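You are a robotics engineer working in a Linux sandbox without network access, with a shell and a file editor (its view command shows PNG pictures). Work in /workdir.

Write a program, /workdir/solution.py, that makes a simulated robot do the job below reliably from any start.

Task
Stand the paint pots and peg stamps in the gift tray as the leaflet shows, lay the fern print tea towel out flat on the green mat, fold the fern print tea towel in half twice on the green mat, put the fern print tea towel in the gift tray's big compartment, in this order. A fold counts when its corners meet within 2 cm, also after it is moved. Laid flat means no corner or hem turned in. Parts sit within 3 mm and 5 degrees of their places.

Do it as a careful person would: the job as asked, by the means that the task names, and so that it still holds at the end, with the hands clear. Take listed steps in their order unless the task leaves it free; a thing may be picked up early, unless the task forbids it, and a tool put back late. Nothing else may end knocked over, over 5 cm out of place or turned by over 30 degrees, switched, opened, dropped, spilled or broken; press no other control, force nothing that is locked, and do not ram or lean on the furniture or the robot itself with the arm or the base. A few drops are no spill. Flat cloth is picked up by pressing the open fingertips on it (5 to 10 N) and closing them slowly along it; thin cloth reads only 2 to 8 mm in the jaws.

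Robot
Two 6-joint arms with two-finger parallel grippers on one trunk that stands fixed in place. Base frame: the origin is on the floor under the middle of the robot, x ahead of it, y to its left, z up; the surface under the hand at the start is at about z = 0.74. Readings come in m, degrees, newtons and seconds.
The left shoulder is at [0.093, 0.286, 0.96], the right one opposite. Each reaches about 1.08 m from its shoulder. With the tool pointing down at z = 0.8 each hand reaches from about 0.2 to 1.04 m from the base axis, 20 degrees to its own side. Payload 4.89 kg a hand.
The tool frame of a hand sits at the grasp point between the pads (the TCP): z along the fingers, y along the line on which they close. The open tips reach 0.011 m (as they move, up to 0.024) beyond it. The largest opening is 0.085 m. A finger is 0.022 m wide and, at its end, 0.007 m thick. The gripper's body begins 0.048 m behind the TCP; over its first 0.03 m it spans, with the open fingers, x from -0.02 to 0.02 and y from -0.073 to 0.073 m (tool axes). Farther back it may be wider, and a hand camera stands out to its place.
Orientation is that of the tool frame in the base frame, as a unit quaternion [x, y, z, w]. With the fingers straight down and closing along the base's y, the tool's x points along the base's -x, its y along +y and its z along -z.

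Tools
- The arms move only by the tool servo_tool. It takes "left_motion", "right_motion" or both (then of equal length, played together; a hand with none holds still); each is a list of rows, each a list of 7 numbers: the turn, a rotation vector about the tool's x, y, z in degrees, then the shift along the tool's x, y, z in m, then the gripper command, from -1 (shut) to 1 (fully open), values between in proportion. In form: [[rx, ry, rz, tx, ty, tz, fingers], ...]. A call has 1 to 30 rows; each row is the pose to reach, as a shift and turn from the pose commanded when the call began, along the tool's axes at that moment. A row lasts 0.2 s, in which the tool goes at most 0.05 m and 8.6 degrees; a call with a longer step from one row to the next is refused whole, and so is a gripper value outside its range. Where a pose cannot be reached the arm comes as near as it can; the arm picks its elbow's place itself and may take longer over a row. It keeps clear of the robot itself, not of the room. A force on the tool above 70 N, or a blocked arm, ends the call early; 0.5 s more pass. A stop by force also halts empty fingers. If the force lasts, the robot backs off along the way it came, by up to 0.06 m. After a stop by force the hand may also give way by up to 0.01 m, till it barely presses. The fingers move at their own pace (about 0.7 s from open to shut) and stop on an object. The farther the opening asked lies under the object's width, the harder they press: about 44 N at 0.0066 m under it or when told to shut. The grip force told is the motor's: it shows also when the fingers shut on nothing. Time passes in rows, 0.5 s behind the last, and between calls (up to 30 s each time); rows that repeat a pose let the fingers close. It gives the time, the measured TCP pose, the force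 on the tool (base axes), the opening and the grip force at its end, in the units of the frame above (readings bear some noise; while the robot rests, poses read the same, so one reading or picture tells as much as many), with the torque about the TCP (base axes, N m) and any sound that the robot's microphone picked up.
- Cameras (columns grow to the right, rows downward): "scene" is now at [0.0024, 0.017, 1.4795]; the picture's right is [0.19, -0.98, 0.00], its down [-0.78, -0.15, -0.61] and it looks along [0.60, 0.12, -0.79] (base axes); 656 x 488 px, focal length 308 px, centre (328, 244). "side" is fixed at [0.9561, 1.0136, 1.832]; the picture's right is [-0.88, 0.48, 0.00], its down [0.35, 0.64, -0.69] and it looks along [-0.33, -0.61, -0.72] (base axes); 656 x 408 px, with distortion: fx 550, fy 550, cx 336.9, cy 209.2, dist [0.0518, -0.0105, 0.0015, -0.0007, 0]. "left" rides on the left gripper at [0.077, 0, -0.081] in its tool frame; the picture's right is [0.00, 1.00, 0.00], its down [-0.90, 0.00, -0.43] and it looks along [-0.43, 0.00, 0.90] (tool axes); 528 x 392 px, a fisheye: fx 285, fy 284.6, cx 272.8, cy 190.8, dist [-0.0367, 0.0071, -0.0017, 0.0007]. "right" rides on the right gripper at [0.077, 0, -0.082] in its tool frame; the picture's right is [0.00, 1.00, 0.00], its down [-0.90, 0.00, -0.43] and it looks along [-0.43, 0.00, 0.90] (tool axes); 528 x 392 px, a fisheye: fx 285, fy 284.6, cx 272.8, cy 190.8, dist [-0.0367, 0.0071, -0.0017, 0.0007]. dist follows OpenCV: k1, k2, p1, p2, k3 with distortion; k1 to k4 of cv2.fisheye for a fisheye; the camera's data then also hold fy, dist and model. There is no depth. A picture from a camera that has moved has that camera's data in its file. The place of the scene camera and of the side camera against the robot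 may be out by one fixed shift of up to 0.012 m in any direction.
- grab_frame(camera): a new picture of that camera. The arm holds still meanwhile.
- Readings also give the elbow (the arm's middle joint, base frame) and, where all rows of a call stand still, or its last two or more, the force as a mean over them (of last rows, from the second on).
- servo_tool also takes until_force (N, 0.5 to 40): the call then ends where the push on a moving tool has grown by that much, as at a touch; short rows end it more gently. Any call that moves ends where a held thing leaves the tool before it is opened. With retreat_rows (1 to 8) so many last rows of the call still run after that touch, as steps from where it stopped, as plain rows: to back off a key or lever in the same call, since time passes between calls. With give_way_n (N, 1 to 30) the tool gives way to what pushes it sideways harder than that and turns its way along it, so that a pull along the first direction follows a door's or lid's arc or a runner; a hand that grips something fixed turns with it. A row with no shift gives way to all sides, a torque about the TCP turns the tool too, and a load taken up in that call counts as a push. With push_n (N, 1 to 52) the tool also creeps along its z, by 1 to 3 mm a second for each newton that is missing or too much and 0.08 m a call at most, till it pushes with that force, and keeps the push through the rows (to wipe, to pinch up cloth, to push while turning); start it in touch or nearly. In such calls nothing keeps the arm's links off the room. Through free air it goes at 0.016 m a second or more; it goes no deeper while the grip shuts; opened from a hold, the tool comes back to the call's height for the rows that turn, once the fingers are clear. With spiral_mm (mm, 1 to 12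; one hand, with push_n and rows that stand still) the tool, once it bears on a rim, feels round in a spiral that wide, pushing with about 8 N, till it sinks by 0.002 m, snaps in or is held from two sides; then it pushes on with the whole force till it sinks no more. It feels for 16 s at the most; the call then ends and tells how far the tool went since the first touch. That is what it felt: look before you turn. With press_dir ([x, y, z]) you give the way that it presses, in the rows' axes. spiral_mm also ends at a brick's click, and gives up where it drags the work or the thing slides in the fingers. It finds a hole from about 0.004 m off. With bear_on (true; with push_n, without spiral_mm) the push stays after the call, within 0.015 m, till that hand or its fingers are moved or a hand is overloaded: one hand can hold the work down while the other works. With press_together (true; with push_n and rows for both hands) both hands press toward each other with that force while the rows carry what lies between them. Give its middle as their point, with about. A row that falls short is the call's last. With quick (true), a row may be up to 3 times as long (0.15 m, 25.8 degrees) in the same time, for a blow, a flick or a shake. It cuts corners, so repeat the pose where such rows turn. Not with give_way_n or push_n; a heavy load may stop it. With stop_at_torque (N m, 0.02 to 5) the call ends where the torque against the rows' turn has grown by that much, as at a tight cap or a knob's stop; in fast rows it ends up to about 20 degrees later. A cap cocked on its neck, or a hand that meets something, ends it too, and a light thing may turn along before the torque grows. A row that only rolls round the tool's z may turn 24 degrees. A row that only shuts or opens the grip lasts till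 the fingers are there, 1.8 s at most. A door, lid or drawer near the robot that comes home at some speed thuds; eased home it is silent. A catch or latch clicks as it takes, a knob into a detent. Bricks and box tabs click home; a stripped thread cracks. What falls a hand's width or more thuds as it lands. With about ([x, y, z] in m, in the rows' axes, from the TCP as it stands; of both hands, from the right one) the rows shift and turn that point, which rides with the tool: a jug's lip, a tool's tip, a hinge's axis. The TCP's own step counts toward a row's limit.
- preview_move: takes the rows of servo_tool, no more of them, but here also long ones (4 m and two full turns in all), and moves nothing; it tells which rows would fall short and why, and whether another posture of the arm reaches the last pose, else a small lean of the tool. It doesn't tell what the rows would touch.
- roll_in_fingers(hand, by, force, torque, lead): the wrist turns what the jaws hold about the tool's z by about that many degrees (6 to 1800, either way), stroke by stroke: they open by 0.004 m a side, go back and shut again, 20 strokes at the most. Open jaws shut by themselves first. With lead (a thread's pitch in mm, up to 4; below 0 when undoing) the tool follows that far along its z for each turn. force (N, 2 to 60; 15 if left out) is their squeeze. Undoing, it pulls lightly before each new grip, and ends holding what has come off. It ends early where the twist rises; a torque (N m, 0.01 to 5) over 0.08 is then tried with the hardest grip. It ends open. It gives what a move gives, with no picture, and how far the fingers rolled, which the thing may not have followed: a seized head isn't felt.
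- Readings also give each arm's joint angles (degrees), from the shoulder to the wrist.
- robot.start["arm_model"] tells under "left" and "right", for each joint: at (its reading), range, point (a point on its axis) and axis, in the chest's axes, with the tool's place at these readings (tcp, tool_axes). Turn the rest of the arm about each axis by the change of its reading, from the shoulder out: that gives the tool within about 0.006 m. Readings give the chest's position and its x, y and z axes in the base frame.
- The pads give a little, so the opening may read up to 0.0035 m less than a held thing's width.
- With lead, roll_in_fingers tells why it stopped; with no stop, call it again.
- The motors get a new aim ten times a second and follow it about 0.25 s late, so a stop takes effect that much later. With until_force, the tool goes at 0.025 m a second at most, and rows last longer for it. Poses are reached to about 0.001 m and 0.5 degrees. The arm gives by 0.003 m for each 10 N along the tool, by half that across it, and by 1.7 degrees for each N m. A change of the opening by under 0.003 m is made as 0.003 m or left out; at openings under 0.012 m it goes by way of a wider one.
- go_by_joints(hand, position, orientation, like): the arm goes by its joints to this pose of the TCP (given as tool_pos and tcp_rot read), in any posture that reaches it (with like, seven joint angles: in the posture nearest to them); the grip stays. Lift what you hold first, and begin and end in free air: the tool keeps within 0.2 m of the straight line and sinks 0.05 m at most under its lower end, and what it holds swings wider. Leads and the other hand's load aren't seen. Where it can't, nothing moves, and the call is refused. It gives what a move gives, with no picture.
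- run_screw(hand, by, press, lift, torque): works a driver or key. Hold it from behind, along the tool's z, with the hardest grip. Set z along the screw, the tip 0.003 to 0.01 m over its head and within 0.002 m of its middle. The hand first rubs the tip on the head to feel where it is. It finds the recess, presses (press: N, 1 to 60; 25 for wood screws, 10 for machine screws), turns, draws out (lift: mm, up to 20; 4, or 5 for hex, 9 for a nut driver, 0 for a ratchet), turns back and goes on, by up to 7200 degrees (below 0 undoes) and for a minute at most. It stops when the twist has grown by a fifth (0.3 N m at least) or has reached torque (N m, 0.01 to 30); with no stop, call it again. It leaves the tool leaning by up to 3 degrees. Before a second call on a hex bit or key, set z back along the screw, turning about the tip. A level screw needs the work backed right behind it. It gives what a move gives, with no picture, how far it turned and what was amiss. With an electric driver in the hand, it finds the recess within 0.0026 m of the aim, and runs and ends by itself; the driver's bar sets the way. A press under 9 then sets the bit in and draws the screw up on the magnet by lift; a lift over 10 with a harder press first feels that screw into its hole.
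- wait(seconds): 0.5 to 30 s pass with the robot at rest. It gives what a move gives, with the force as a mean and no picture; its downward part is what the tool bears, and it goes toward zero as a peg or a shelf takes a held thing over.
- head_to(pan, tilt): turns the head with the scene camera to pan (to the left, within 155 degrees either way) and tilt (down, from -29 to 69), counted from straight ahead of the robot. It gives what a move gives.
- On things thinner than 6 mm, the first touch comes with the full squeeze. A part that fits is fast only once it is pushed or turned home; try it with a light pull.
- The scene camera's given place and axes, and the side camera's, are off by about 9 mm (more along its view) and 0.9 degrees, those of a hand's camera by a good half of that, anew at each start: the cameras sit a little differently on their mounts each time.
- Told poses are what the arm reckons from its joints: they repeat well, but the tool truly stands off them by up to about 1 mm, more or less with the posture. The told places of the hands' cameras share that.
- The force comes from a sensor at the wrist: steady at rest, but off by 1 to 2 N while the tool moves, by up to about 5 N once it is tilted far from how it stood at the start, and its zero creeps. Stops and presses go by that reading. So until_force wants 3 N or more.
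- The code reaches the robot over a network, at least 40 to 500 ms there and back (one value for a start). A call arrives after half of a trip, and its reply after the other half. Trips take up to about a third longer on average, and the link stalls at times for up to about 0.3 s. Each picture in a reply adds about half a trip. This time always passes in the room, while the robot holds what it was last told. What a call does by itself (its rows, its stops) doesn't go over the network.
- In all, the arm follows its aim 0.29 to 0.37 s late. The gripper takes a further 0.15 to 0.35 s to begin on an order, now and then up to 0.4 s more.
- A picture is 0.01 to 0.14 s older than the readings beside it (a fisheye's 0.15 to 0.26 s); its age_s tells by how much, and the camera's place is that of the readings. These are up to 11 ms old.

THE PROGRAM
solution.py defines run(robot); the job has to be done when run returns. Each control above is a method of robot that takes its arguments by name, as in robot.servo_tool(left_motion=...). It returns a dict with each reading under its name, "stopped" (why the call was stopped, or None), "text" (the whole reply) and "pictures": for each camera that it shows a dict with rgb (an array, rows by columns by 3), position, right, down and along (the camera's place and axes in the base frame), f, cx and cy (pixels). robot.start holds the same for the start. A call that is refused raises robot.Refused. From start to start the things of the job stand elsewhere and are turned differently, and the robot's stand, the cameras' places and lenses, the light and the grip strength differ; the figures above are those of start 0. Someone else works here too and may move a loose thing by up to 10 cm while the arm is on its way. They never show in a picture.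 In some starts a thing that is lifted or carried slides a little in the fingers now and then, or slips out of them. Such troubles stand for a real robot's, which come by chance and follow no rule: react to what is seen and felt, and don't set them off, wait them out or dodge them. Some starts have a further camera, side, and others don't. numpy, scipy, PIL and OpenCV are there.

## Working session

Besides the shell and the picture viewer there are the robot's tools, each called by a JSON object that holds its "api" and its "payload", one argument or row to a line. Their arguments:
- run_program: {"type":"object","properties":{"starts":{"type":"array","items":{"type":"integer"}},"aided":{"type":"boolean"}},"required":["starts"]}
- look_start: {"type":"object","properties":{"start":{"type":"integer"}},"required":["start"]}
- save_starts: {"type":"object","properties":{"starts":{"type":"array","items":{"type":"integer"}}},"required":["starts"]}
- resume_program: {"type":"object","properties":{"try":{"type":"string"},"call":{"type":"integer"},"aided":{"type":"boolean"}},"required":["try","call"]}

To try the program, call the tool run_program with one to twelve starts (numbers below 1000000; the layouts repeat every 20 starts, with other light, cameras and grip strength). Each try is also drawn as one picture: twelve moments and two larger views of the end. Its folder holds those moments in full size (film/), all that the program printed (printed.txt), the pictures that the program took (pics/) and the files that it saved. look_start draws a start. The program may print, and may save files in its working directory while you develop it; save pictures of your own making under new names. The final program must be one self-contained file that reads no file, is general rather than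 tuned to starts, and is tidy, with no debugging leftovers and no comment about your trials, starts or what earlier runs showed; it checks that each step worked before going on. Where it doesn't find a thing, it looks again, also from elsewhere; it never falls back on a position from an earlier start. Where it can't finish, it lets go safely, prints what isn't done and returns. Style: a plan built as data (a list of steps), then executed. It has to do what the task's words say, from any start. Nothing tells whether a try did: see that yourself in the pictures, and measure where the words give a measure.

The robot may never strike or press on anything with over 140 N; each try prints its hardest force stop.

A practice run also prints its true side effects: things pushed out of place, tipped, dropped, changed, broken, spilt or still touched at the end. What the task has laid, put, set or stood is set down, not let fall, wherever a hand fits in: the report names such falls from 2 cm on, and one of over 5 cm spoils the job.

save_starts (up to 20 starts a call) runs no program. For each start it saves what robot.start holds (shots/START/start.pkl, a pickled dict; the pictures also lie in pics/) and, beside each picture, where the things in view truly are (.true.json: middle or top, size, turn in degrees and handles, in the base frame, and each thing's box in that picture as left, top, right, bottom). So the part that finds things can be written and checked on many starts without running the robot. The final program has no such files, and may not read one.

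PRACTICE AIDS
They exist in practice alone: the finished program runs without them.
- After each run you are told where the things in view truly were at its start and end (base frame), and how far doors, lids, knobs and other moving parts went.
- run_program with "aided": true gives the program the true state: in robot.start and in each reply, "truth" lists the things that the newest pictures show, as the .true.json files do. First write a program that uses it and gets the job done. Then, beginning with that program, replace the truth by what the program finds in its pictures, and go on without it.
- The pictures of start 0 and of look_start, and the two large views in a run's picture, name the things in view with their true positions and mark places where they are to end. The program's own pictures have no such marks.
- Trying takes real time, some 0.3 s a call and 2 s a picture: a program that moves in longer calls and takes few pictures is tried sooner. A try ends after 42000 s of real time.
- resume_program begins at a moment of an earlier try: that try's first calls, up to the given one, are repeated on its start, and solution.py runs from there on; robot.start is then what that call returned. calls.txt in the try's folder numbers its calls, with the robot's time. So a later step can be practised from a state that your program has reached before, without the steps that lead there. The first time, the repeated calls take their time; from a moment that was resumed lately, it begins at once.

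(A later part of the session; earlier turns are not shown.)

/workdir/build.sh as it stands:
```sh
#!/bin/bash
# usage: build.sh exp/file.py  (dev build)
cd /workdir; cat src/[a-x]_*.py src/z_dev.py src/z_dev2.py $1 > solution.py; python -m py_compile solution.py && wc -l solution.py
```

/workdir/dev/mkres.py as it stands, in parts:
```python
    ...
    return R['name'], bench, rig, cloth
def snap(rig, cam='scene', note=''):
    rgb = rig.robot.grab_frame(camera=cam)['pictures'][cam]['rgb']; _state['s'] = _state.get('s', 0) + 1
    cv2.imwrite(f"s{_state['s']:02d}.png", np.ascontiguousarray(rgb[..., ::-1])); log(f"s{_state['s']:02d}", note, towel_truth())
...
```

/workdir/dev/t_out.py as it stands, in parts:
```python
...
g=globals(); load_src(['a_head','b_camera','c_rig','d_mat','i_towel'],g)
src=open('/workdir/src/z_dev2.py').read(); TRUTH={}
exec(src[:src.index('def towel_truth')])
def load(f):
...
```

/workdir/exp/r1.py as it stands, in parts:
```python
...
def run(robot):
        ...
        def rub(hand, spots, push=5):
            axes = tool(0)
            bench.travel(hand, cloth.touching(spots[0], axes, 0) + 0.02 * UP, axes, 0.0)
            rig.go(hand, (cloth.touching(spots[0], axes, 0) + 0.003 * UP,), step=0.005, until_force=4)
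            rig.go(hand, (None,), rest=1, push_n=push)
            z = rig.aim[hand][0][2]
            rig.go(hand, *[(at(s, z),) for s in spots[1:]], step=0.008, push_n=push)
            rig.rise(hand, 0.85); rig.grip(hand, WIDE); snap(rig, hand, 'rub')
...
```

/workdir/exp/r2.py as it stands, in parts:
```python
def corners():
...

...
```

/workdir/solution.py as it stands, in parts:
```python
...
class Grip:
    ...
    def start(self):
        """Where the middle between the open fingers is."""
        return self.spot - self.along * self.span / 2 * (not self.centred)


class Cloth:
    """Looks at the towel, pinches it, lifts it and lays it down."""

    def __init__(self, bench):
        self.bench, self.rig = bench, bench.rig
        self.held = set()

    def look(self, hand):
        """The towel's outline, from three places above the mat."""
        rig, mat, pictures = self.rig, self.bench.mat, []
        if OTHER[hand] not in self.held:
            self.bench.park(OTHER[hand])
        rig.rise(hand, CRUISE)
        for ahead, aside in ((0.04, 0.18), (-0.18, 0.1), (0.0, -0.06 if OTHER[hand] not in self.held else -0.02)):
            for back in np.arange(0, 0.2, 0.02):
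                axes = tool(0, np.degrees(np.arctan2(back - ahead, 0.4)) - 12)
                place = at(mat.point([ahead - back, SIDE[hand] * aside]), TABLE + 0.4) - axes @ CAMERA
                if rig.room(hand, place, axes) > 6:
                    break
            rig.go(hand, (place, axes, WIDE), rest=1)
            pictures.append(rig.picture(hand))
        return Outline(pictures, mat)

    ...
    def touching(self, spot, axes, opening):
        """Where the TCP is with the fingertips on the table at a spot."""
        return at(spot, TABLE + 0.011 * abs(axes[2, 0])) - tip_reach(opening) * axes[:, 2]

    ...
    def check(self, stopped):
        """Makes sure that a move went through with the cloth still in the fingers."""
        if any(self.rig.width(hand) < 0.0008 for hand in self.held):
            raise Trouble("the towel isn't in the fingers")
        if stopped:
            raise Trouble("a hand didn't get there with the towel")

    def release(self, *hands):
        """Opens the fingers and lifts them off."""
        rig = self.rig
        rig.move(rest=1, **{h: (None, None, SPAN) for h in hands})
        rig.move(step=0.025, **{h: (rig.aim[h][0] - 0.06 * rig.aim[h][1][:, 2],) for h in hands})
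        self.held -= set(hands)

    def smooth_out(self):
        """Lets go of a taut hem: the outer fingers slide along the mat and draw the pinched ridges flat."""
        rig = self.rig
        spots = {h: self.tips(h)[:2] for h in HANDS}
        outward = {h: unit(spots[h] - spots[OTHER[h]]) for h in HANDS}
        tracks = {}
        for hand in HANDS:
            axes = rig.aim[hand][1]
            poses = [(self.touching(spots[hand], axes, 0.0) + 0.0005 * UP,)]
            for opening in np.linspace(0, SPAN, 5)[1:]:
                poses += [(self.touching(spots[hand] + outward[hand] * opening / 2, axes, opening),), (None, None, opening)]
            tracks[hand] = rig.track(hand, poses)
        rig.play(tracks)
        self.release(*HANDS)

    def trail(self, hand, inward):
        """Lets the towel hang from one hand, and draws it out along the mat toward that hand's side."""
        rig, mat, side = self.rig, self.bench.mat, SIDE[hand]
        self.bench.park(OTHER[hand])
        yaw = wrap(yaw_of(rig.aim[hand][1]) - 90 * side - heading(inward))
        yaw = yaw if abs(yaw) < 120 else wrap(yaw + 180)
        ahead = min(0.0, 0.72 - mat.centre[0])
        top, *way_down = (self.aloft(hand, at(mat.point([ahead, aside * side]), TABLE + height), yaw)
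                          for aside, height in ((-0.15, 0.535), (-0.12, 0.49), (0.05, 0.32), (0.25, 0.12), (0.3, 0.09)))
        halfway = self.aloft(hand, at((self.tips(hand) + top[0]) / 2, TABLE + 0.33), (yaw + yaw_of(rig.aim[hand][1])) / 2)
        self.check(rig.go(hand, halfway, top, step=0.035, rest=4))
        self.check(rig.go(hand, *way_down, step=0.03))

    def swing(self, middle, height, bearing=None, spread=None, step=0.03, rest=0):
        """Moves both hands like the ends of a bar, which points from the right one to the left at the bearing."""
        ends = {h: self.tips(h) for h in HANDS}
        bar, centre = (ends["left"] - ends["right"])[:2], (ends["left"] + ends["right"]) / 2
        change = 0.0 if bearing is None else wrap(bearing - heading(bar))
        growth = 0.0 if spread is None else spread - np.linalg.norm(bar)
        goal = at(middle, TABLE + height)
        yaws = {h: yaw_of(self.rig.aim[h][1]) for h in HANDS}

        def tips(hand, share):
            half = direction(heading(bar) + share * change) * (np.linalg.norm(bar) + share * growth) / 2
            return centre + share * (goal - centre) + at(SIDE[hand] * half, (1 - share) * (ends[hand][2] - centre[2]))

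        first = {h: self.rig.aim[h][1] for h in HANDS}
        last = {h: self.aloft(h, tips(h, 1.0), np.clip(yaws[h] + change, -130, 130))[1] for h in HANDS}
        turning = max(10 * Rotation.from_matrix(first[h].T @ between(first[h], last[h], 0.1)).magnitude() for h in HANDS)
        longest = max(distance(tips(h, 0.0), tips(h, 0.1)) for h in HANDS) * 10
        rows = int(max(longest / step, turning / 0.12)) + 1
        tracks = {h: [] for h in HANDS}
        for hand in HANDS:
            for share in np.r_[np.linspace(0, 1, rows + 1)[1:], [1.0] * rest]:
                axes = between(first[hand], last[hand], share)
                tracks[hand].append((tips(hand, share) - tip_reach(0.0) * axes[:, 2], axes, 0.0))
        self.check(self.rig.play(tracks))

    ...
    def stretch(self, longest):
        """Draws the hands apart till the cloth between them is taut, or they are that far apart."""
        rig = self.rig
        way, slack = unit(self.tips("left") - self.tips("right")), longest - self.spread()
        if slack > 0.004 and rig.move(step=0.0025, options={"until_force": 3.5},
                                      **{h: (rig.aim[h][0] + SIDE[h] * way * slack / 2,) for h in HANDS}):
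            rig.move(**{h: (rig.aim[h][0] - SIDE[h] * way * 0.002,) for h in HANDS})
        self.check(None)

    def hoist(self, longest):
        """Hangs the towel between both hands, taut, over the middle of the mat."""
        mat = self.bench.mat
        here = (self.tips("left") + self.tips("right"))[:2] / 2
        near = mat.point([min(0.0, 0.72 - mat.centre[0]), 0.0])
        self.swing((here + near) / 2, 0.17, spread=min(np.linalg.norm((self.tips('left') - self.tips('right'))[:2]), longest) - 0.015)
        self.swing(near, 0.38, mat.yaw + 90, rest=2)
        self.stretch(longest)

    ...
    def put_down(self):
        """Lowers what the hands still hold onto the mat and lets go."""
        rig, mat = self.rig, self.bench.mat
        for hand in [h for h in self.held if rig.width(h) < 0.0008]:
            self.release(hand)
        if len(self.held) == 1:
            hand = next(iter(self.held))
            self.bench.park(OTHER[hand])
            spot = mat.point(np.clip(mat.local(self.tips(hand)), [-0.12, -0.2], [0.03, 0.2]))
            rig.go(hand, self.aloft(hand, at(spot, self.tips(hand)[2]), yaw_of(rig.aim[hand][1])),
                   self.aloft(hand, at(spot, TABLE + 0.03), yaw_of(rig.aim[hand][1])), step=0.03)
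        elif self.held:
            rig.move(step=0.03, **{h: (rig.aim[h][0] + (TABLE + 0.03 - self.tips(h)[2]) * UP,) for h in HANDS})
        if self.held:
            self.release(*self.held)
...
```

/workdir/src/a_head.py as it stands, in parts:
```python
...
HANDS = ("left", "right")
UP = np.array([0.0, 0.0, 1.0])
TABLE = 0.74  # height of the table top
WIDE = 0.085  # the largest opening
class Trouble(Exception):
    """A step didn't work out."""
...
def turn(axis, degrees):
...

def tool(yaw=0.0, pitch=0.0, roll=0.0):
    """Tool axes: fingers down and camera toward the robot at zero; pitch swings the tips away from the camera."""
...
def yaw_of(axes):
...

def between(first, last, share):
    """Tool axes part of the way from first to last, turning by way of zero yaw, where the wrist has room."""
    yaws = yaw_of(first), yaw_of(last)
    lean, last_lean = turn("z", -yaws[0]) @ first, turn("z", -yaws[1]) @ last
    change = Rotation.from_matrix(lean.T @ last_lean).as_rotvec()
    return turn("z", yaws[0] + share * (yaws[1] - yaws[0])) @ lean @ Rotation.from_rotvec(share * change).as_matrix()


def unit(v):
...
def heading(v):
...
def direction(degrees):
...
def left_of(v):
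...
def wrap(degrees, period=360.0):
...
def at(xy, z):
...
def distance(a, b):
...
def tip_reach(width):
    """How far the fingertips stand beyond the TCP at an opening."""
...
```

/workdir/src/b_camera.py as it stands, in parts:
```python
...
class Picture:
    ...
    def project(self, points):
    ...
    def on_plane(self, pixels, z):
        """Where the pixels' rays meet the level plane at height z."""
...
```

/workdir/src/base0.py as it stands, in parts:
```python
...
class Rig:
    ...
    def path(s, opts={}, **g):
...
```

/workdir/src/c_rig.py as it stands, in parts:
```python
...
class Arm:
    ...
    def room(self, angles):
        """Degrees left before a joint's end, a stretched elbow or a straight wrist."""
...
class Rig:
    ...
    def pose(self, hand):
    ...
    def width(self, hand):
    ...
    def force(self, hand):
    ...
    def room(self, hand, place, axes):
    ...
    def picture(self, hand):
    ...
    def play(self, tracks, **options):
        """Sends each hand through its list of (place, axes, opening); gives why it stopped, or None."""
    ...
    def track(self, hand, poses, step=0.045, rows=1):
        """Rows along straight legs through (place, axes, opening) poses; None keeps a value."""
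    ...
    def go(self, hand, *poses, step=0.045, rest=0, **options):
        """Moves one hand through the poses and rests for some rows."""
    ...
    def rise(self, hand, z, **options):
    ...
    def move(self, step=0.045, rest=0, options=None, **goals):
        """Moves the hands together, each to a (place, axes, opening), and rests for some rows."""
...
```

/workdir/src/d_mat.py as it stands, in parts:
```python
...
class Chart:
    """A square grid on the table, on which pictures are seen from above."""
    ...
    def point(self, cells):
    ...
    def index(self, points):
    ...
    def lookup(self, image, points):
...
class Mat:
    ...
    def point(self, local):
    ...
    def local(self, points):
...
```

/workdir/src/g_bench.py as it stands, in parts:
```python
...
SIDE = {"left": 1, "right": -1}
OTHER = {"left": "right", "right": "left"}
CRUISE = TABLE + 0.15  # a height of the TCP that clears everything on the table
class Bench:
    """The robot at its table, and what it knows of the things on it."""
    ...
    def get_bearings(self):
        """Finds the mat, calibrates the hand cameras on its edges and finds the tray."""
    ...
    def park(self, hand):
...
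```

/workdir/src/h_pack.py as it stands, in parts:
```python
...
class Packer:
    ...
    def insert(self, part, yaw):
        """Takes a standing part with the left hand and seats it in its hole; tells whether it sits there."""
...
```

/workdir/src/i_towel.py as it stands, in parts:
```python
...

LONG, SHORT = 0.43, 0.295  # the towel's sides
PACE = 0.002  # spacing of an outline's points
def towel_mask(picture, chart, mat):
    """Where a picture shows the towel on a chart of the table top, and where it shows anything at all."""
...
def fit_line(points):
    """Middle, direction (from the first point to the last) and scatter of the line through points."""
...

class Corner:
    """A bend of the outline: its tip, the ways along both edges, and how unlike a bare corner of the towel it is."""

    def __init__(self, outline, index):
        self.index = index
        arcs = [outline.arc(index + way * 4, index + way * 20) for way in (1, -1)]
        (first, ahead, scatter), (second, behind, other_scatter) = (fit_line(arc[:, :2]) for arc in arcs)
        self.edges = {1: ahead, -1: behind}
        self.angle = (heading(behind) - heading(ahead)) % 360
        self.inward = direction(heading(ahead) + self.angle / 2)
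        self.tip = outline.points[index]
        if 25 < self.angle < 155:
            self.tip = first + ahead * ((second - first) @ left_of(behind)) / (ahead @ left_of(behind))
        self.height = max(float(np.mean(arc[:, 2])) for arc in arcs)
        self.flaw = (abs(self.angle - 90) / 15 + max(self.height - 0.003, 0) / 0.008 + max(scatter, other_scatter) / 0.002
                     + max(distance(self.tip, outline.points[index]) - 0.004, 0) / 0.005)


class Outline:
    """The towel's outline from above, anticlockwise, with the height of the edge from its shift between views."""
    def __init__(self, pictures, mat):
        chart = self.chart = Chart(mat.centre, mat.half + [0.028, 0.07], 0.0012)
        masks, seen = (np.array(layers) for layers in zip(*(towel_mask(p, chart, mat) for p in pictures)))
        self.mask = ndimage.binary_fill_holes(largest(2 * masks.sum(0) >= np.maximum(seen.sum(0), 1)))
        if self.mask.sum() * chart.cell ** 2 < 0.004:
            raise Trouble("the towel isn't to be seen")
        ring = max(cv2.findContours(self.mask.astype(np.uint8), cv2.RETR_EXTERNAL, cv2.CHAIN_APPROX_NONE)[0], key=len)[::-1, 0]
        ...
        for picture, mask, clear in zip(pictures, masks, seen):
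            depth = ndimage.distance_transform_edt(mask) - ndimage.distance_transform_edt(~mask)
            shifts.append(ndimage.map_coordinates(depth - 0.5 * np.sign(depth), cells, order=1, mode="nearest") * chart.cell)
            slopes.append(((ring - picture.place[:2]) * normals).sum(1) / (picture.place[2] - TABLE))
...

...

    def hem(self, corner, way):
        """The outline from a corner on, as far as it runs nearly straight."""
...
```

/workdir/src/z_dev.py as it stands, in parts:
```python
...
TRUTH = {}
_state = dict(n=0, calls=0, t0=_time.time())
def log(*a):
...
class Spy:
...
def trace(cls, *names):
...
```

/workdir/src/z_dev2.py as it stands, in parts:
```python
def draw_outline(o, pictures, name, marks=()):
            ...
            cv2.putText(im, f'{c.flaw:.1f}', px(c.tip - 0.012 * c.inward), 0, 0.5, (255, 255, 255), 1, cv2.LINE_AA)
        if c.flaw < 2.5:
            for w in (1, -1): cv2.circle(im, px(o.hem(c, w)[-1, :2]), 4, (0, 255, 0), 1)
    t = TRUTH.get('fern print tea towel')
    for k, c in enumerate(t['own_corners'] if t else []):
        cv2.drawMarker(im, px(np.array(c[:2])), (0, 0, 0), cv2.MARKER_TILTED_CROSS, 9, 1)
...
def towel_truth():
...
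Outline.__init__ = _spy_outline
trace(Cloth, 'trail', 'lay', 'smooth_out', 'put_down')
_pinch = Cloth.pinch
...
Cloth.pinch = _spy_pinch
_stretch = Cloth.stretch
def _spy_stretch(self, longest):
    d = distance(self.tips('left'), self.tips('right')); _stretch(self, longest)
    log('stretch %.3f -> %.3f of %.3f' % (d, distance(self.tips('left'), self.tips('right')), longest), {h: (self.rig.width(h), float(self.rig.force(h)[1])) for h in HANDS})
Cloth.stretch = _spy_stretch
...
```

```bash
cd /workdir && python - <<'E'
import re
p='src/i_towel.py'; s=open(p).read()
s=s.replace("LONG, SHORT = 0.43, 0.295  # the towel's sides","LONG, SHORT = 0.438, 0.296  # the towel's sides")
s=s[:s.index("    def hem(self, corner, way):")]+'''    def frame(self):
        """The four points, anticlockwise, where the lines along the sides of a roughly rectangular outline meet."""
        box = cv2.boxPoints(cv2.minAreaRect(self.points.astype(np.float32))).astype(float)
        box = sorted(box, key=lambda point: heading(point - box.mean(0)))
        lines = []
        for first, last in zip(box, np.roll(box, -1, 0)):
            along, inward = ((self.points - first) @ way for way in (unit(last - first), left_of(unit(last - first))))
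            side = self.points[(np.abs(along / distance(first, last) - 0.5) < 0.42) & (inward < 0.04)]
            lines.append(fit_line(side if len(side) > 10 else np.array([first, last])))
        return np.array([crossing(lines[k - 1], lines[k]) for k in range(4)])

    def shift(self, picture, spot, mat):
        """How far the outline around a spot is off in a closer picture; None if it doesn't fit there."""
        chart = Chart(spot, 0.2, 0.001)
        mask, seen = towel_mask(picture, chart, mat)
        points = picture.on_plane(picture.project(at(self.points, TABLE + self.heights)), TABLE)
        margin = ndimage.distance_transform_edt(np.pad(seen, 1))[1:-1, 1:-1] * chart.cell
        points = points[chart.lookup(margin, points) > 0.012]
        if len(points) < 20 or not mask.any():
            return None
        weights = np.exp(-np.linalg.norm(points - spot, axis=1) / 0.06)
        depths = signed_depth(mask) * chart.cell

        def gaps(shift):
            return ndimage.map_coordinates(depths, chart.index(points + shift)[:, ::-1].T, order=1, mode="nearest")

        shift = least_squares(lambda s: np.r_[weights * gaps(s), 0.1 * s], np.zeros(2), x_scale=0.01, diff_step=None,
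                              loss="soft_l1", f_scale=0.001).x
        return shift if np.average(np.abs(gaps(shift)), weights=weights) < 0.008 and np.linalg.norm(shift) < 0.015 else None
'''
s=s.replace('''class Corner:''','''def crossing(line, other):
    """Where two lines, each given by a point and a direction, meet."""
    return line[0] + line[1] * ((other[0] - line[0]) @ left_of(other[1])) / (line[1] @ left_of(other[1]))


def signed_depth(mask):
    """How many cells each cell lies inside a mask's edge; below zero outside."""
    depth = ndimage.distance_transform_edt(mask) - ndimage.distance_transform_edt(~mask)
    return depth - 0.5 * np.sign(depth)


class Corner:''')
s=s.replace("self.tip = first + ahead * ((second - first) @ left_of(behind)) / (ahead @ left_of(behind))","self.tip = crossing((first, ahead), (second, behind))")
s=s.replace('''            depth = ndimage.distance_transform_edt(mask) - ndimage.distance_transform_edt(~mask)
            shifts.append(ndimage.map_coordinates(depth - 0.5 * np.sign(depth), cells, order=1, mode="nearest") * chart.cell)''','''            shifts.append(ndimage.map_coordinates(signed_depth(mask), cells, order=1, mode="nearest") * chart.cell)''')
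s=s.replace(", x_scale=0.01, diff_step=None,\n                              loss",", x_scale=0.01, loss")
open(p,'w').write(s)
E
cat > src/j_cloth.py <<'E'
# ---------------------------------------------------------------- handling cloth

SPAN = 0.04  # the opening from which the fingers gather cloth
PRESS = 7.0  # newtons, with which they bear on it
INSET = 0.011  # from a hem to the middle of the fingertips
BRINK = 0.001  # from a corner to the inner face of the finger that is set on it
CAMERA = np.array([0.077, 0.0, -0.081])  # in the tool's frame
REST = TABLE + tip_reach(0.0) + 0.008  # the TCP's height with held cloth just on the mat


class Grip:
    """A pinch: the fingers meet at spot, both moving or only the one that goes along; inward is into the cloth."""

    def __init__(self, spot, along, inward, centred=False, yaw=0.0):
        self.spot, self.along, self.inward, self.centred, self.yaw = np.array(spot), unit(along), unit(inward), centred, yaw

    @classmethod
    def at_corner(cls, corner, way):
        along = corner.edges[way]
        inward = way * left_of(along)
        return cls(corner.tip + (SPAN + BRINK) * along + INSET * inward, along, inward)

    @property
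    def start(self):
        """Where the middle between the open fingers is."""
        return self.spot - self.along * SPAN / 2 * (not self.centred)


class Cloth:
    """Looks at the towel, pinches it, lifts it and lays it down."""

    def __init__(self, bench):
        self.bench, self.rig = bench, bench.rig
        self.held = set()
        self.outline = None

    def look(self):
        """The towel's outline, from three places above the mat."""
        rig, mat, pictures = self.rig, self.bench.mat, []
        hand = "right" if "left" in self.held else "left"
        if not self.held:
            self.bench.park(OTHER[hand])
        rig.rise(hand, CRUISE)
        for ahead, aside in ((0.04, 0.18), (-0.18, 0.1), (0.0, -0.02 if self.held else -0.06)):
            for back in np.arange(0, 0.2, 0.02):
                axes = tool(0, np.degrees(np.arctan2(back - ahead, 0.4)) - 12)
                place = at(mat.point([ahead - back, SIDE[hand] * aside]), TABLE + 0.4) - axes @ CAMERA
                if rig.room(hand, place, axes) > 6:
                    break
            rig.go(hand, (place, axes, WIDE), rest=1)
            pictures.append(rig.picture(hand))
        self.outline = Outline(pictures, mat)
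        return self.outline

    def stance(self, hand, grip):
        """Tool axes for a pinch, as upright and as near the grip's yaw as the arm allows; None if out of reach."""
        yaw = grip.yaw + wrap(heading(grip.along) + 90 - grip.yaw, 180)
        for pitch in (0, 8, -8, 16, -16, 24, -24):
            for axes in (tool(yaw, pitch), tool(wrap(yaw + 180), pitch)):
                if abs(yaw_of(axes)) < 135 and all(self.rig.room(hand, self.touching(spot, axes, 0.0) + lift * UP, axes) > 4
                                                   for spot, lift in ((grip.start, 0.09), (grip.spot, 0.0))):
                    return axes
        return None

    def aloft(self, hand, tips, yaw):
        """The pose with the fingertips at a place, reaching forward aslant no more than the arm needs."""
        for lean in range(0, 61, 6):
            axes = turn("y", -lean) @ tool(yaw)
            place = tips - tip_reach(0.0) * axes[:, 2]
            if self.rig.room(hand, place, axes) > 12:
                break
        return place, axes

    def tips(self, hand):
        place, axes = self.rig.aim[hand]
        return place + tip_reach(0.0) * axes[:, 2]

    def touching(self, spot, axes, opening):
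        """Where the TCP is with the fingertips on the table at a spot."""
        return at(spot, TABLE + 0.011 * abs(axes[2, 0])) - tip_reach(opening) * axes[:, 2]

    def approach(self, hand, grip):
        """Brings the open fingers over a grip, and corrects the grip by a close look."""
        rig, axes = self.rig, self.stance(hand, grip)
        if axes is None or rig.go(hand, (self.touching(grip.start, axes, SPAN) + 0.09 * UP, axes, SPAN), rest=1):
            raise Trouble("a hand doesn't get to the towel")
        shift = self.outline.shift(rig.picture(hand), grip.start, self.bench.mat)
        if shift is None:
            raise Trouble("the towel isn't where it was")
        grip.spot = grip.spot + shift

    def pinch(self, grips):
        """Presses the open fingertips of one hand or both on the cloth and closes them along it."""
        rig = self.rig
        for hand in sorted(grips):
            self.approach(hand, grips[hand])
        places = {h: self.touching(grip.start, rig.aim[h][1], SPAN) for h, grip in grips.items()}
        if rig.move(**{h: (place + 0.02 * UP,) for h, place in places.items()}):
            raise Trouble("a hand doesn't get to the towel")
        rig.move(step=0.005, options={"until_force": 5}, **{h: (place + 0.003 * UP,) for h, place in places.items()})
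        rig.move(rest=1, options={"push_n": PRESS}, **{h: (None,) for h in grips})
        tracks = {}
        for hand, grip in grips.items():
            poses = []
            for share in (0.25, 0.5, 0.75, 1.0):
                poses += [(None, None, SPAN * (1 - share))]
                poses += [(rig.aim[hand][0] + at(share * (grip.spot - grip.start), 0.0),)] * (not grip.centred)
            tracks[hand] = rig.track(hand, poses)
        rig.play(tracks, push_n=PRESS)
        self.held |= set(grips)
        self.check(None)

    def check(self, stopped):
        """Makes sure that a move went through with the cloth still in the fingers."""
        if any(self.rig.width(hand) < 0.0008 for hand in self.held):
            raise Trouble("the towel isn't in the fingers")
        if stopped:
            raise Trouble("a hand didn't get there with the towel")

    def release(self, *hands, opening=SPAN):
        """Opens the fingers and lifts them off."""
        rig = self.rig
        rig.move(rest=1, **{h: (None, None, opening) for h in hands})
        clear = {h: (rig.aim[h][0] - 0.07 * rig.aim[h][1][:, 2],) for h in hands}
        if rig.move(step=0.025, **clear):
            rig.move(step=0.025, **clear)
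        self.held -= set(hands)

    def smooth_out(self):
        """Lets go of a taut hem: the outer fingers slide along the mat and draw the pinched ridges flat."""
        rig = self.rig
        spots = {h: self.tips(h)[:2] for h in HANDS}
        tracks = {}
        for hand in HANDS:
            axes, outward = rig.aim[hand][1], unit(spots[hand] - spots[OTHER[hand]])
            poses = [(self.touching(spots[hand], axes, 0.0) + lift * UP,) for lift in (0.008, 0.001, 0.001)]
            for opening in np.linspace(0, SPAN, 5)[1:]:
                poses += [(self.touching(spots[hand] + outward * opening / 2, axes, opening) + 0.001 * UP,), (None, None, opening)]
            tracks[hand] = rig.track(hand, poses)
        rig.play(tracks)
        self.release(*HANDS)

    def trail(self, hand, inward):
        """Lets the towel hang from one hand, and draws it out along the mat toward that hand's side."""
        rig, mat, side = self.rig, self.bench.mat, SIDE[hand]
        self.bench.park(OTHER[hand])
        yaw = wrap(yaw_of(rig.aim[hand][1]) - 90 * side - heading(inward))
        yaw = yaw if abs(yaw) < 120 else wrap(yaw + 180)
        ahead = min(0.0, 0.72 - mat.centre[0])
        top, *way_down = (self.aloft(hand, at(mat.point([ahead, aside * side]), TABLE + height), yaw)
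                          for aside, height in ((-0.15, 0.535), (-0.12, 0.49), (0.05, 0.32), (0.25, 0.12), (0.3, 0.09)))
        halfway = self.aloft(hand, at((self.tips(hand) + top[0]) / 2, TABLE + 0.33), (yaw + yaw_of(rig.aim[hand][1])) / 2)
        self.check(rig.go(hand, halfway, top, step=0.035, rest=4))
        self.check(rig.go(hand, *way_down, step=0.03))

    def middle(self):
        return (self.tips("left") + self.tips("right"))[:2] / 2

    def spread(self):
        return distance(self.tips("left")[:2], self.tips("right")[:2])

    def swing(self, middle, height, bearing=None, spread=None, step=0.03, rest=0):
        """Moves both hands like the ends of a bar, which points from the right one to the left at the bearing."""
        ends = {h: self.tips(h) for h in HANDS}
        bar, centre = (ends["left"] - ends["right"])[:2], (ends["left"] + ends["right"]) / 2
        change = 0.0 if bearing is None else wrap(bearing - heading(bar))
        growth = 0.0 if spread is None else spread - self.spread()
        goal = at(middle, TABLE + height)

        def tips(hand, share):
            half = direction(heading(bar) + share * change) * (np.linalg.norm(bar) + share * growth) / 2
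            return centre + share * (goal - centre) + at(SIDE[hand] * half, (1 - share) * (ends[hand][2] - centre[2]))

        first = {h: self.rig.aim[h][1] for h in HANDS}
        last = {h: self.aloft(h, tips(h, 1.0), np.clip(swivel(first[h]) + change, -130, 130))[1] for h in HANDS}
        turning = max(10 * Rotation.from_matrix(first[h].T @ between(first[h], last[h], 0.1)).magnitude() for h in HANDS)
        longest = max(distance(tips(h, 0.0), tips(h, 0.1)) for h in HANDS) * 10
        rows = int(max(longest / step, turning / 0.12)) + 1
        tracks = {h: [] for h in HANDS}
        for hand in HANDS:
            for share in np.r_[np.linspace(0, 1, rows + 1)[1:], [1.0] * rest]:
                axes = between(first[hand], last[hand], share)
                tracks[hand].append((tips(hand, share) - tip_reach(0.0) * axes[:, 2], axes, 0.0))
        self.check(self.rig.play(tracks))

    def stretch(self, longest):
        """Draws the hands apart till the cloth between them is taut, or they are that far apart."""
        rig = self.rig
        way, slack = unit(self.tips("left") - self.tips("right")), longest - self.spread()
        if slack > 0.004 and rig.move(step=0.0025, options={"until_force": 3.5},
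                                      **{h: (rig.aim[h][0] + SIDE[h] * way * slack / 2,) for h in HANDS}):
            rig.move(**{h: (rig.aim[h][0] - SIDE[h] * way * 0.002,) for h in HANDS})
        self.check(None)

    def hoist(self):
        """Hangs the towel between both hands, taut, over the middle of the mat."""
        mat = self.bench.mat
        near = mat.point([min(0.0, 0.72 - mat.centre[0]), 0.0])
        self.swing((self.middle() + near) / 2, 0.17, spread=self.spread() - 0.015)
        self.swing(near, 0.38, mat.yaw + 90, rest=2)
        self.stretch(np.hypot(LONG, SHORT) - 0.02)

    def lay(self, way, depth, end, lead):
        """Lays down what hangs that deep; the hands go that way to end, and drag its lower edge by lead."""
        for back, height, step, rest in ((depth + lead, depth + 0.03, 0.03, 3), (depth + lead - 0.02, depth - 0.02, 0.015, 0),
                                         (depth - 0.01, depth - 0.04, 0.02, 0), (0.0, 0.022, 0.02, 1)):
            self.swing(end - back * way, height, step=step, rest=rest)

    def lay_out(self, away):
        """Lays the hanging towel on the mat, going away from the robot (1) over the table's edge, or toward it (-1)."""
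        mat = self.bench.mat
        self.lay(away * direction(mat.yaw), SHORT - 2 * INSET, mat.point([away * (SHORT / 2 - INSET) - 0.012, 0.0]),
                 0.13 if away > 0 else 0.065)

    def put_down(self):
        """Lowers what the hands still hold onto the mat and lets go."""
        rig, mat = self.rig, self.bench.mat
        for hand in [h for h in self.held if rig.width(h) < 0.0008]:
            self.release(hand)
        if len(self.held) == 1:
            hand = next(iter(self.held))
            self.bench.park(OTHER[hand])
            spot, yaw = mat.point(np.clip(mat.local(self.tips(hand)), [-0.08, -0.12], [0.03, 0.12])), swivel(rig.aim[hand][1])
            rig.go(hand, *(self.aloft(hand, at(spot, z), yaw) for z in (self.tips(hand)[2], TABLE + 0.04)), step=0.03)
        elif self.held:
            rig.move(step=0.03, **{h: (rig.aim[h][0] + (TABLE + 0.04 - self.tips(h)[2]) * UP,) for h in HANDS})
        if self.held:
            self.release(*self.held)
E
cat > src/k_spread.py <<'E'
# ---------------------------------------------------------------- spreading the towel

class Spreader:
    """Goes hand over hand from corner to corner, till it lays the towel out by the two ends of a long hem."""

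    def __init__(self, cloth):
        self.cloth, self.mat = cloth, cloth.bench.mat
        self.chance = np.random.default_rng(0)
        self.last_hem = 0

    def is_whole(self, outline):
        """Whether the outline is the whole towel's, with no hem turned in, and on the mat."""
        frame = outline.frame()
        sides = np.sort(np.linalg.norm(frame - np.roll(frame, 1, 0), axis=1))
        return ((sides > np.array([SHORT, SHORT, LONG, LONG]) - 0.012).all() and outline.area > 0.97 * LONG * SHORT
                and (np.abs(self.mat.local(outline.points)) < self.mat.half).all())

    def is_flat(self, outline):
        """Whether all four corners lie out as well."""
        return self.is_whole(outline) and all(np.linalg.norm(outline.points - c, axis=1).min() < 0.009 for c in outline.frame())

    def grip_at(self, outline, corner, toward):
        """A pinch at a corner, if it can be along the edge that runs most nearly toward a point; and how nearly."""
        chord = unit(toward - corner.tip)
        way = max((1, -1), key=lambda w: corner.edges[w] @ chord)
        for grip in (Grip.at_corner(corner, way), Grip.at_corner(corner, -way)):
            if corner.flaw < 4 and outline.chart.lookup(outline.mask, grip.spot - 0.004 * grip.inward):
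                return grip, grip.along @ chord
        return Grip(corner.tip + 0.034 * corner.inward, left_of(corner.inward), corner.inward, centred=True), 0.0

    def doubt(self, corner):
        """The cost of relying on a corner; chance keeps a choice that fails from being made again and again."""
        return min(corner.flaw, 4) + self.chance.uniform(0, 0.4)

    def hems(self, outline):
        """Yields (cost, pinches by hand, True) for the long hems of a towel that is nearly open."""
        frame = outline.frame()
        for first, last in zip(frame, np.roll(frame, -1, 0)):
            along, ends = unit(last - first), [min(outline.corners, key=lambda c: distance(c.tip, end)) for end in (first, last)]
            if distance(first, last) > LONG - 0.08 and all(distance(c.tip, end) < 0.04 for c, end in zip(ends, (first, last))):
                grips = [Grip(end + way * (SPAN + BRINK) * along + INSET * left_of(along), way * along, left_of(along))
                         for way, end in ((1, first), (-1, last))]
                grips = [grip if corner.flaw > 1.5 else self.grip_at(outline, corner, grip.spot)[0] for grip, corner in zip(grips, ends)]
                trusted = np.sign(along[1]) == self.last_hem and not self.is_whole(outline)
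                yield sum(map(self.doubt, ends)) - 10 - 2 * trusted, dict(zip(HANDS, grips[::1 if along[1] < 0 else -1])), True

    def openings(self, outline):
        """Yields (cost, pinches by hand, whether they are a long hem's ends) with both hands free."""
        if outline.area > 0.78 * LONG * SHORT:
            yield from self.hems(outline)
        for corner in outline.corners:
            grip = self.grip_at(outline, corner, outline.centre)[0]
            for hand in HANDS:
                across = SIDE[hand] * self.mat.local(grip.spot)[1] < 0
                yield 4 + self.doubt(corner) - 8 * distance(corner.tip, outline.centre) + across, {hand: grip}, False

    def sequels(self, outline, holder):
        """Yields the like for the free hand, while the other one holds on."""
        anchor = self.cloth.tips(holder)
        for corner in outline.corners:
            grip, aligned = self.grip_at(outline, corner, anchor[:2])
            length = distance(at(corner.tip, TABLE), anchor)
            by_hem = aligned > 0.92 and abs(length - LONG + 0.045) < 0.05 and corner.flaw < 3.5 and anchor[2] < TABLE + 0.05
            if distance(grip.spot, anchor[:2]) > 0.2 and SIDE[holder] * (anchor[1] - grip.spot[1]) > 0.1:
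                yield self.doubt(corner) - 3 * by_hem - 14 * min(length, LONG + 0.03), {OTHER[holder]: grip}, by_hem

    def advance(self):
        """Looks, and takes the next step; tells whether the towel lies flat."""
        cloth = self.cloth
        holder, outline = next(iter(cloth.held), None), cloth.look()
        if holder is None and self.is_flat(outline):
            return True
        options = sorted(self.sequels(outline, holder) if holder else self.openings(outline), key=lambda option: option[0])
        for _, grips, by_hem in options:
            spots = {h: grips[h].spot if h in grips else cloth.tips(h)[:2] for h in HANDS}
            for grip in grips.values():
                grip.yaw = wrap(heading(spots["left"] - spots["right"]) - 90) if holder or by_hem else 0.0
            if all(cloth.stance(hand, grip) is not None for hand, grip in grips.items()):
                self.take(grips, by_hem, spots["left"] - spots["right"])
                return False
        raise Trouble("no corner of the towel is within reach")

    def take(self, grips, by_hem, bar):
        """Makes the pinches, and lays the towel as suits them; the new grip is kept, unless the towel should be flat."""
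        cloth, (keeper, grip) = self.cloth, list(grips.items())[-1]
        if len(grips) + len(cloth.held) == 1:
            cloth.bench.park(OTHER[keeper])
            cloth.pinch(grips)
            return cloth.trail(keeper, grip.inward + grip.along * (not grip.centred))
        cloth.pinch(grips)
        cloth.hoist()
        away = 1 if left_of(bar) @ grip.inward > 0 else -1
        if cloth.spread() < 0.28:
            cloth.release(OTHER[keeper])
            return cloth.trail(keeper, [0, -SIDE[keeper]])
        if by_hem and cloth.spread() < LONG - 0.03:
            cloth.lay_out(away)
            self.last_hem = away
            return cloth.smooth_out()
        # Hung by a diagonal it comes down in two flaps; this way round, the one with the keeper's long hem lies on top.
        cloth.lay_out(-away)
        return cloth.release(OTHER[keeper])

    def spread(self):
        for _ in range(SPREAD_STEPS):
            try:
                if self.advance():
                    return
            except Trouble as trouble:
                print(f"{trouble}; looking again")
                self.cloth.put_down()
        raise Trouble("the towel doesn't lie flat")
E
cat > src/l_fold.py <<'E'
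# ---------------------------------------------------------------- folding the towel

RIDGE = 0.018  # how much of either half of a fold is in the jaws


class Folder:
    """Folds by pinching up both ends of the middle line, lifting, and laying the hanging halves down together."""

    def __init__(self, cloth):
        self.cloth, self.rig, self.mat = cloth, cloth.rig, cloth.bench.mat

    def crease(self, way):
        """The ends of the middle line that lies most nearly along a way, first the one behind; and the length across."""
        frame = self.cloth.outline.frame()
        middles = (frame + np.roll(frame, -1, 0)) / 2
        k = max(range(4), key=lambda n: unit(middles[n - 2] - middles[n]) @ way)
        return middles[k], middles[k - 2], distance(middles[k - 1], middles[k - 3])

    def halve(self, grips, across, way, end, lead):
        cloth = self.cloth
        cloth.pinch(grips)
        depth, spread = across / 2 - RIDGE, cloth.spread()
        cloth.swing(cloth.middle(), depth + 0.03)
        cloth.stretch(spread + 0.015)
        cloth.lay(way, depth, end, lead)
        cloth.swing(end + 0.004 * way, 0.008, step=0.01)
        cloth.release(*HANDS, opening=0.024)

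    def first(self):
        """Brings the short hems together."""
        mat = self.mat
        near, far, across = self.crease(direction(mat.yaw))
        along = unit(far - near)
        ends = [Grip(end + way * (INSET + 0.003) * along, left_of(along), way * along, centred=True) for way, end in ((1, near), (-1, far))]
        hand = max(HANDS, key=lambda h: -distance(far, self.rig.arms[h].points[0][:2]))
        way = SIDE[hand] * left_of(along)
        end = mat.point([-0.012, 0.0]) + 0.18 * way
        self.halve({hand: ends[1], OTHER[hand]: ends[0]}, across, way, end, 0.06)

    def second(self):
        """Brings the long hems together."""
        mat = self.mat
        right, left, across = self.crease(direction(mat.yaw + 90))
        along = unit(left - right)
        grips = {hand: Grip(end - SIDE[hand] * (INSET + 0.003) * along, left_of(along), -SIDE[hand] * along, True, -90.0 * SIDE[hand])
                 for hand, end in (("left", left), ("right", right))}
        self.halve(grips, across, left_of(along), mat.point([-0.1, 0.04]), 0.06)
E
python - <<'E'
p='/workdir/src/a_head.py'; s=open(p).read()
s=s.replace('''def between(first''','''def swivel(axes):
    """The yaw that the tool has once it is swung upright about the base's y."""
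    return yaw_of(turn("y", np.degrees(np.arctan2(axes[0, 2], -axes[2, 2]))) @ axes)


def between(first''')
open(p,'w').write(s)
p='/workdir/src/z_dev2.py'; s=open(p).read()
a=s.index("        if c.flaw < 2.5:"); b=s.index("    t = TRUTH.get('fern print tea towel')\n    for k")
s=s[:a]+s[b:]
a=s.index("trace(Cloth, 'trail'"); b=s.index("_stretch = Cloth.stretch")
s=s[:a]+'''trace(Cloth, 'trail', 'lay_out', 'smooth_out', 'put_down')
_shift = Outline.shift
def _spy_shift(self, *a):
    r = _shift(self, *a); log('   shift', None if r is None else r * 1000); return r
Outline.shift = _spy_shift
def nearest_corner(rig, hand):
    t = TRUTH.get('fern print tea towel')
    if not t: return ''
    p, a = rig.pose(hand); C = (np.array(t['own_corners']) - p) @ a * 1000 - [0, 0, 23.5]; k = np.linalg.norm(C, axis=1).argmin()
    return f"{'abcd'[k]} {C[k].round().astype(int).tolist()}"
_pinch = Cloth.pinch
def _spy_pinch(self, grips):
    name = f"o{_state['o']:02d}.png"; im = cv2.imread(name); o = _state['outline']; H, W = im.shape[:2]
    def px(p):
        c = o.chart.index(p); return int(round(W - 1 - c[1])), int(round(H - 1 - c[0]))
    for hand, grip in grips.items():
        for s in (-1, 1):
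            m = grip.start + s * (SPAN / 2 + 0.003) * grip.along
            cv2.line(im, px(m - 0.011 * left_of(grip.along)), px(m + 0.011 * left_of(grip.along)), (0, 160, 0) if hand == 'left' else (160, 0, 160), 3)
    cv2.imwrite(name, im); t = _state['t']
    try: _pinch(self, grips)
    finally:
        if TRUTH: self.rig.picture(sorted(grips)[0])
        for hand, grip in grips.items(): log('pinch', hand, grip.spot * 1000, 'yaw %.0f' % yaw_of(self.rig.aim[hand][1]), 'tilt %.0f' % np.degrees(np.arccos(min(1, -self.rig.aim[hand][1][2, 2]))), 'w', self.rig.width(hand), 'took %.0f' % (_state['t'] - t), nearest_corner(self.rig, hand))
Cloth.pinch = _spy_pinch
'''+s[b:]
s=s.replace("""{h: (self.rig.width(h), float(self.rig.force(h)[1])) for h in HANDS})""","""[self.rig.width(h) for h in HANDS], [nearest_corner(self.rig, h) for h in HANDS] if TRUTH and snap(self.rig) is None else '')""")
s+='''def snap(rig, cam='scene', note=None):
    rgb = rig.robot.grab_frame(camera=cam)['pictures'][cam]['rgb']; _state['s'] = _state.get('s', 0) + 1
    cv2.imwrite(f"s{_state['s']:02d}.png", np.ascontiguousarray(rgb[..., ::-1]))
    if note is not None: log(f"s{_state['s']:02d}", note, towel_truth())
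def fold_truth():
    t = TRUTH.get('fern print tea towel')
    if not t: return ''
    C = np.array(t['own_corners']); d = lambda i, j: int(round(distance(C[i], C[j]) * 1000))
    return f"ab {d(0, 1)} cd {d(2, 3)} bc {d(1, 2)} da {d(3, 0)} ac {d(0, 2)} bd {d(1, 3)}"
SPREAD_STEPS = 9
'''
open(p,'w').write(s)
p='/workdir/dev/mkres.py'; s=open(p).read()
a=s.index("def snap(rig"); b=s.index("''')",a); s=s[:a]+s[b:]; open(p,'w').write(s)
E
cat > exp/t4.py <<'E'

@guarded
def run(robot):
    global BRINK
    bench = Bench(Spy(robot)); cloth = Cloth(bench)
    bench.get_bearings(); log('mat', bench.mat.centre * 1000, bench.mat.yaw, bench.mat.half * 1000)
    robot.head_to(pan=0, tilt=42); _state['calls'] += 1
    try:
        Spreader(cloth).spread(); print('flat')
        f = Folder(cloth)
        f.first(); cloth.look(); log('FOLD1', fold_truth(), cloth.outline.frame() * 1000); print(fold_truth())
        f.second(); cloth.look(); log('FOLD2', fold_truth(), cloth.outline.frame() * 1000); print(fold_truth())
    except Trouble as e: print(e)
E
./build.sh exp/t4.py; cat > dev/t_frame.py <<'E'
import sys; sys.path.insert(0,'/workdir/dev')
from t_out import *
np.set_printoptions(precision=1,suppress=True,linewidth=200)
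for f in sys.argv[1:]:
    pics,mat=load(f); o=Outline(pics,mat); fr=o.frame(); t=time.time(); sh=o.shift(pics[0],o.corners[0].tip,mat)
    print(f[5:], 'sides',np.linalg.norm(fr-np.roll(fr,1,0),axis=1)*1000,'gaps',np.array([np.linalg.norm(o.points-c,axis=1).min() for c in fr])*1000,'area %.3f'%(o.area/LONG/SHORT), sh if sh is None else sh*1000, '%.2f'%(time.time()-t))
E
python dev/t_frame.py runs/021_start0/o0[3567].json runs/021_start4/o0[45].json runs/021_start8/o04.json runs/021_start18/o0[47].json runs/025_start0/o02.json
```

```text
1853 solution.py
021_start0/o03.json sides [332.7 257.4 368.2 238.2] gaps [ 1.6 25.8  1.3  2.4] area 0.668 [-0.4  0.4] 0.07
021_start0/o05.json sides [428.8 294.6 432.2 291.7] gaps [5.6 9.4 4.2 1.7] area 0.971 [-0.2 -0.2] 0.07
021_start0/o06.json sides [433.2 286.6 428.7 296.2] gaps [3.6 7.4 7.4 0.5] area 0.967 [0.6 0.1] 0.07
021_start0/o07.json sides [425.6 288.  434.2 296.7] gaps [ 2.1  8.2 10.3  8. ] area 0.964 [ 0.4 -0.3] 0.06
021_start4/o04.json sides [427.2 293.3 431.8 298.3] gaps [ 3.8 12.4  6.1  6.8] area 0.976 [-0.7  0.1] 0.06
021_start4/o05.json sides [434.4 296.  434.1 297.1] gaps [ 2.5 16.8  6.3  2.2] area 0.990 [-0.3 -0.2] 0.07
021_start8/o04.json sides [433.7 271.1 431.4 284.1] gaps [ 8.3 11.8  3.5 10.4] area 0.922 [0.2 0.3] 0.07
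021_start18/o04.json sides [433.7 275.7 433.  279.1] gaps [ 4.6 13.4  5.1  5.3] area 0.925 [-0.1 -0.3] 0.06
021_start18/o07.json sides [431.8 274.8 436.1 285.8] gaps [ 1.7  8.7  0.4 16. ] area 0.937 [-0.2  0.3] 0.06
025_start0/o02.json sides [429.5 292.7 432.3 292.6] gaps [6.1 8.2 6.1 1.9] area 0.970 [-0.2  0.3] 0.07
```

```bash
cd /workdir && python - <<'E'
p='src/i_towel.py'; s=open(p).read()
s=s.replace("LONG, SHORT = 0.438, 0.296","LONG, SHORT = 0.434, 0.295")
s=s.replace('''    def shift(self''','''    def corner_near(self, point):
        return min(self.corners, key=lambda corner: distance(corner.tip, point))

    def shift(self''')
open(p,'w').write(s)
p='src/k_spread.py'; s=open(p).read()
a=s.index("    def is_whole"); b=s.index("    def grip_at")
s=s[:a]+'''    def is_whole(self, points):
        """Whether four points span the whole towel, on the mat."""
        sides = np.sort(np.linalg.norm(points - np.roll(points, 1, 0), axis=1))
        return (sides > np.array([SHORT, SHORT, LONG, LONG]) - 0.013).all() and (np.abs(self.mat.local(points)) < self.mat.half).all()

    def is_flat(self, outline):
        """Whether no hem or corner is turned in."""
        corners = [outline.corner_near(point) for point in outline.frame()]
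        return (outline.area > 0.96 * LONG * SHORT and max(c.flaw for c in corners) < 1.6
                and self.is_whole(outline.frame()) and self.is_whole(np.array([c.tip for c in corners])))

'''+s[b:]
s=s.replace("[min(outline.corners, key=lambda c: distance(c.tip, end)) for end in (first, last)]","[outline.corner_near(first), outline.corner_near(last)]")
s=s.replace("not self.is_whole(outline)\n","not self.is_whole(frame)\n")
open(p,'w').write(s)
E
./build.sh exp/t4.py
```

```text
1856 solution.py
```

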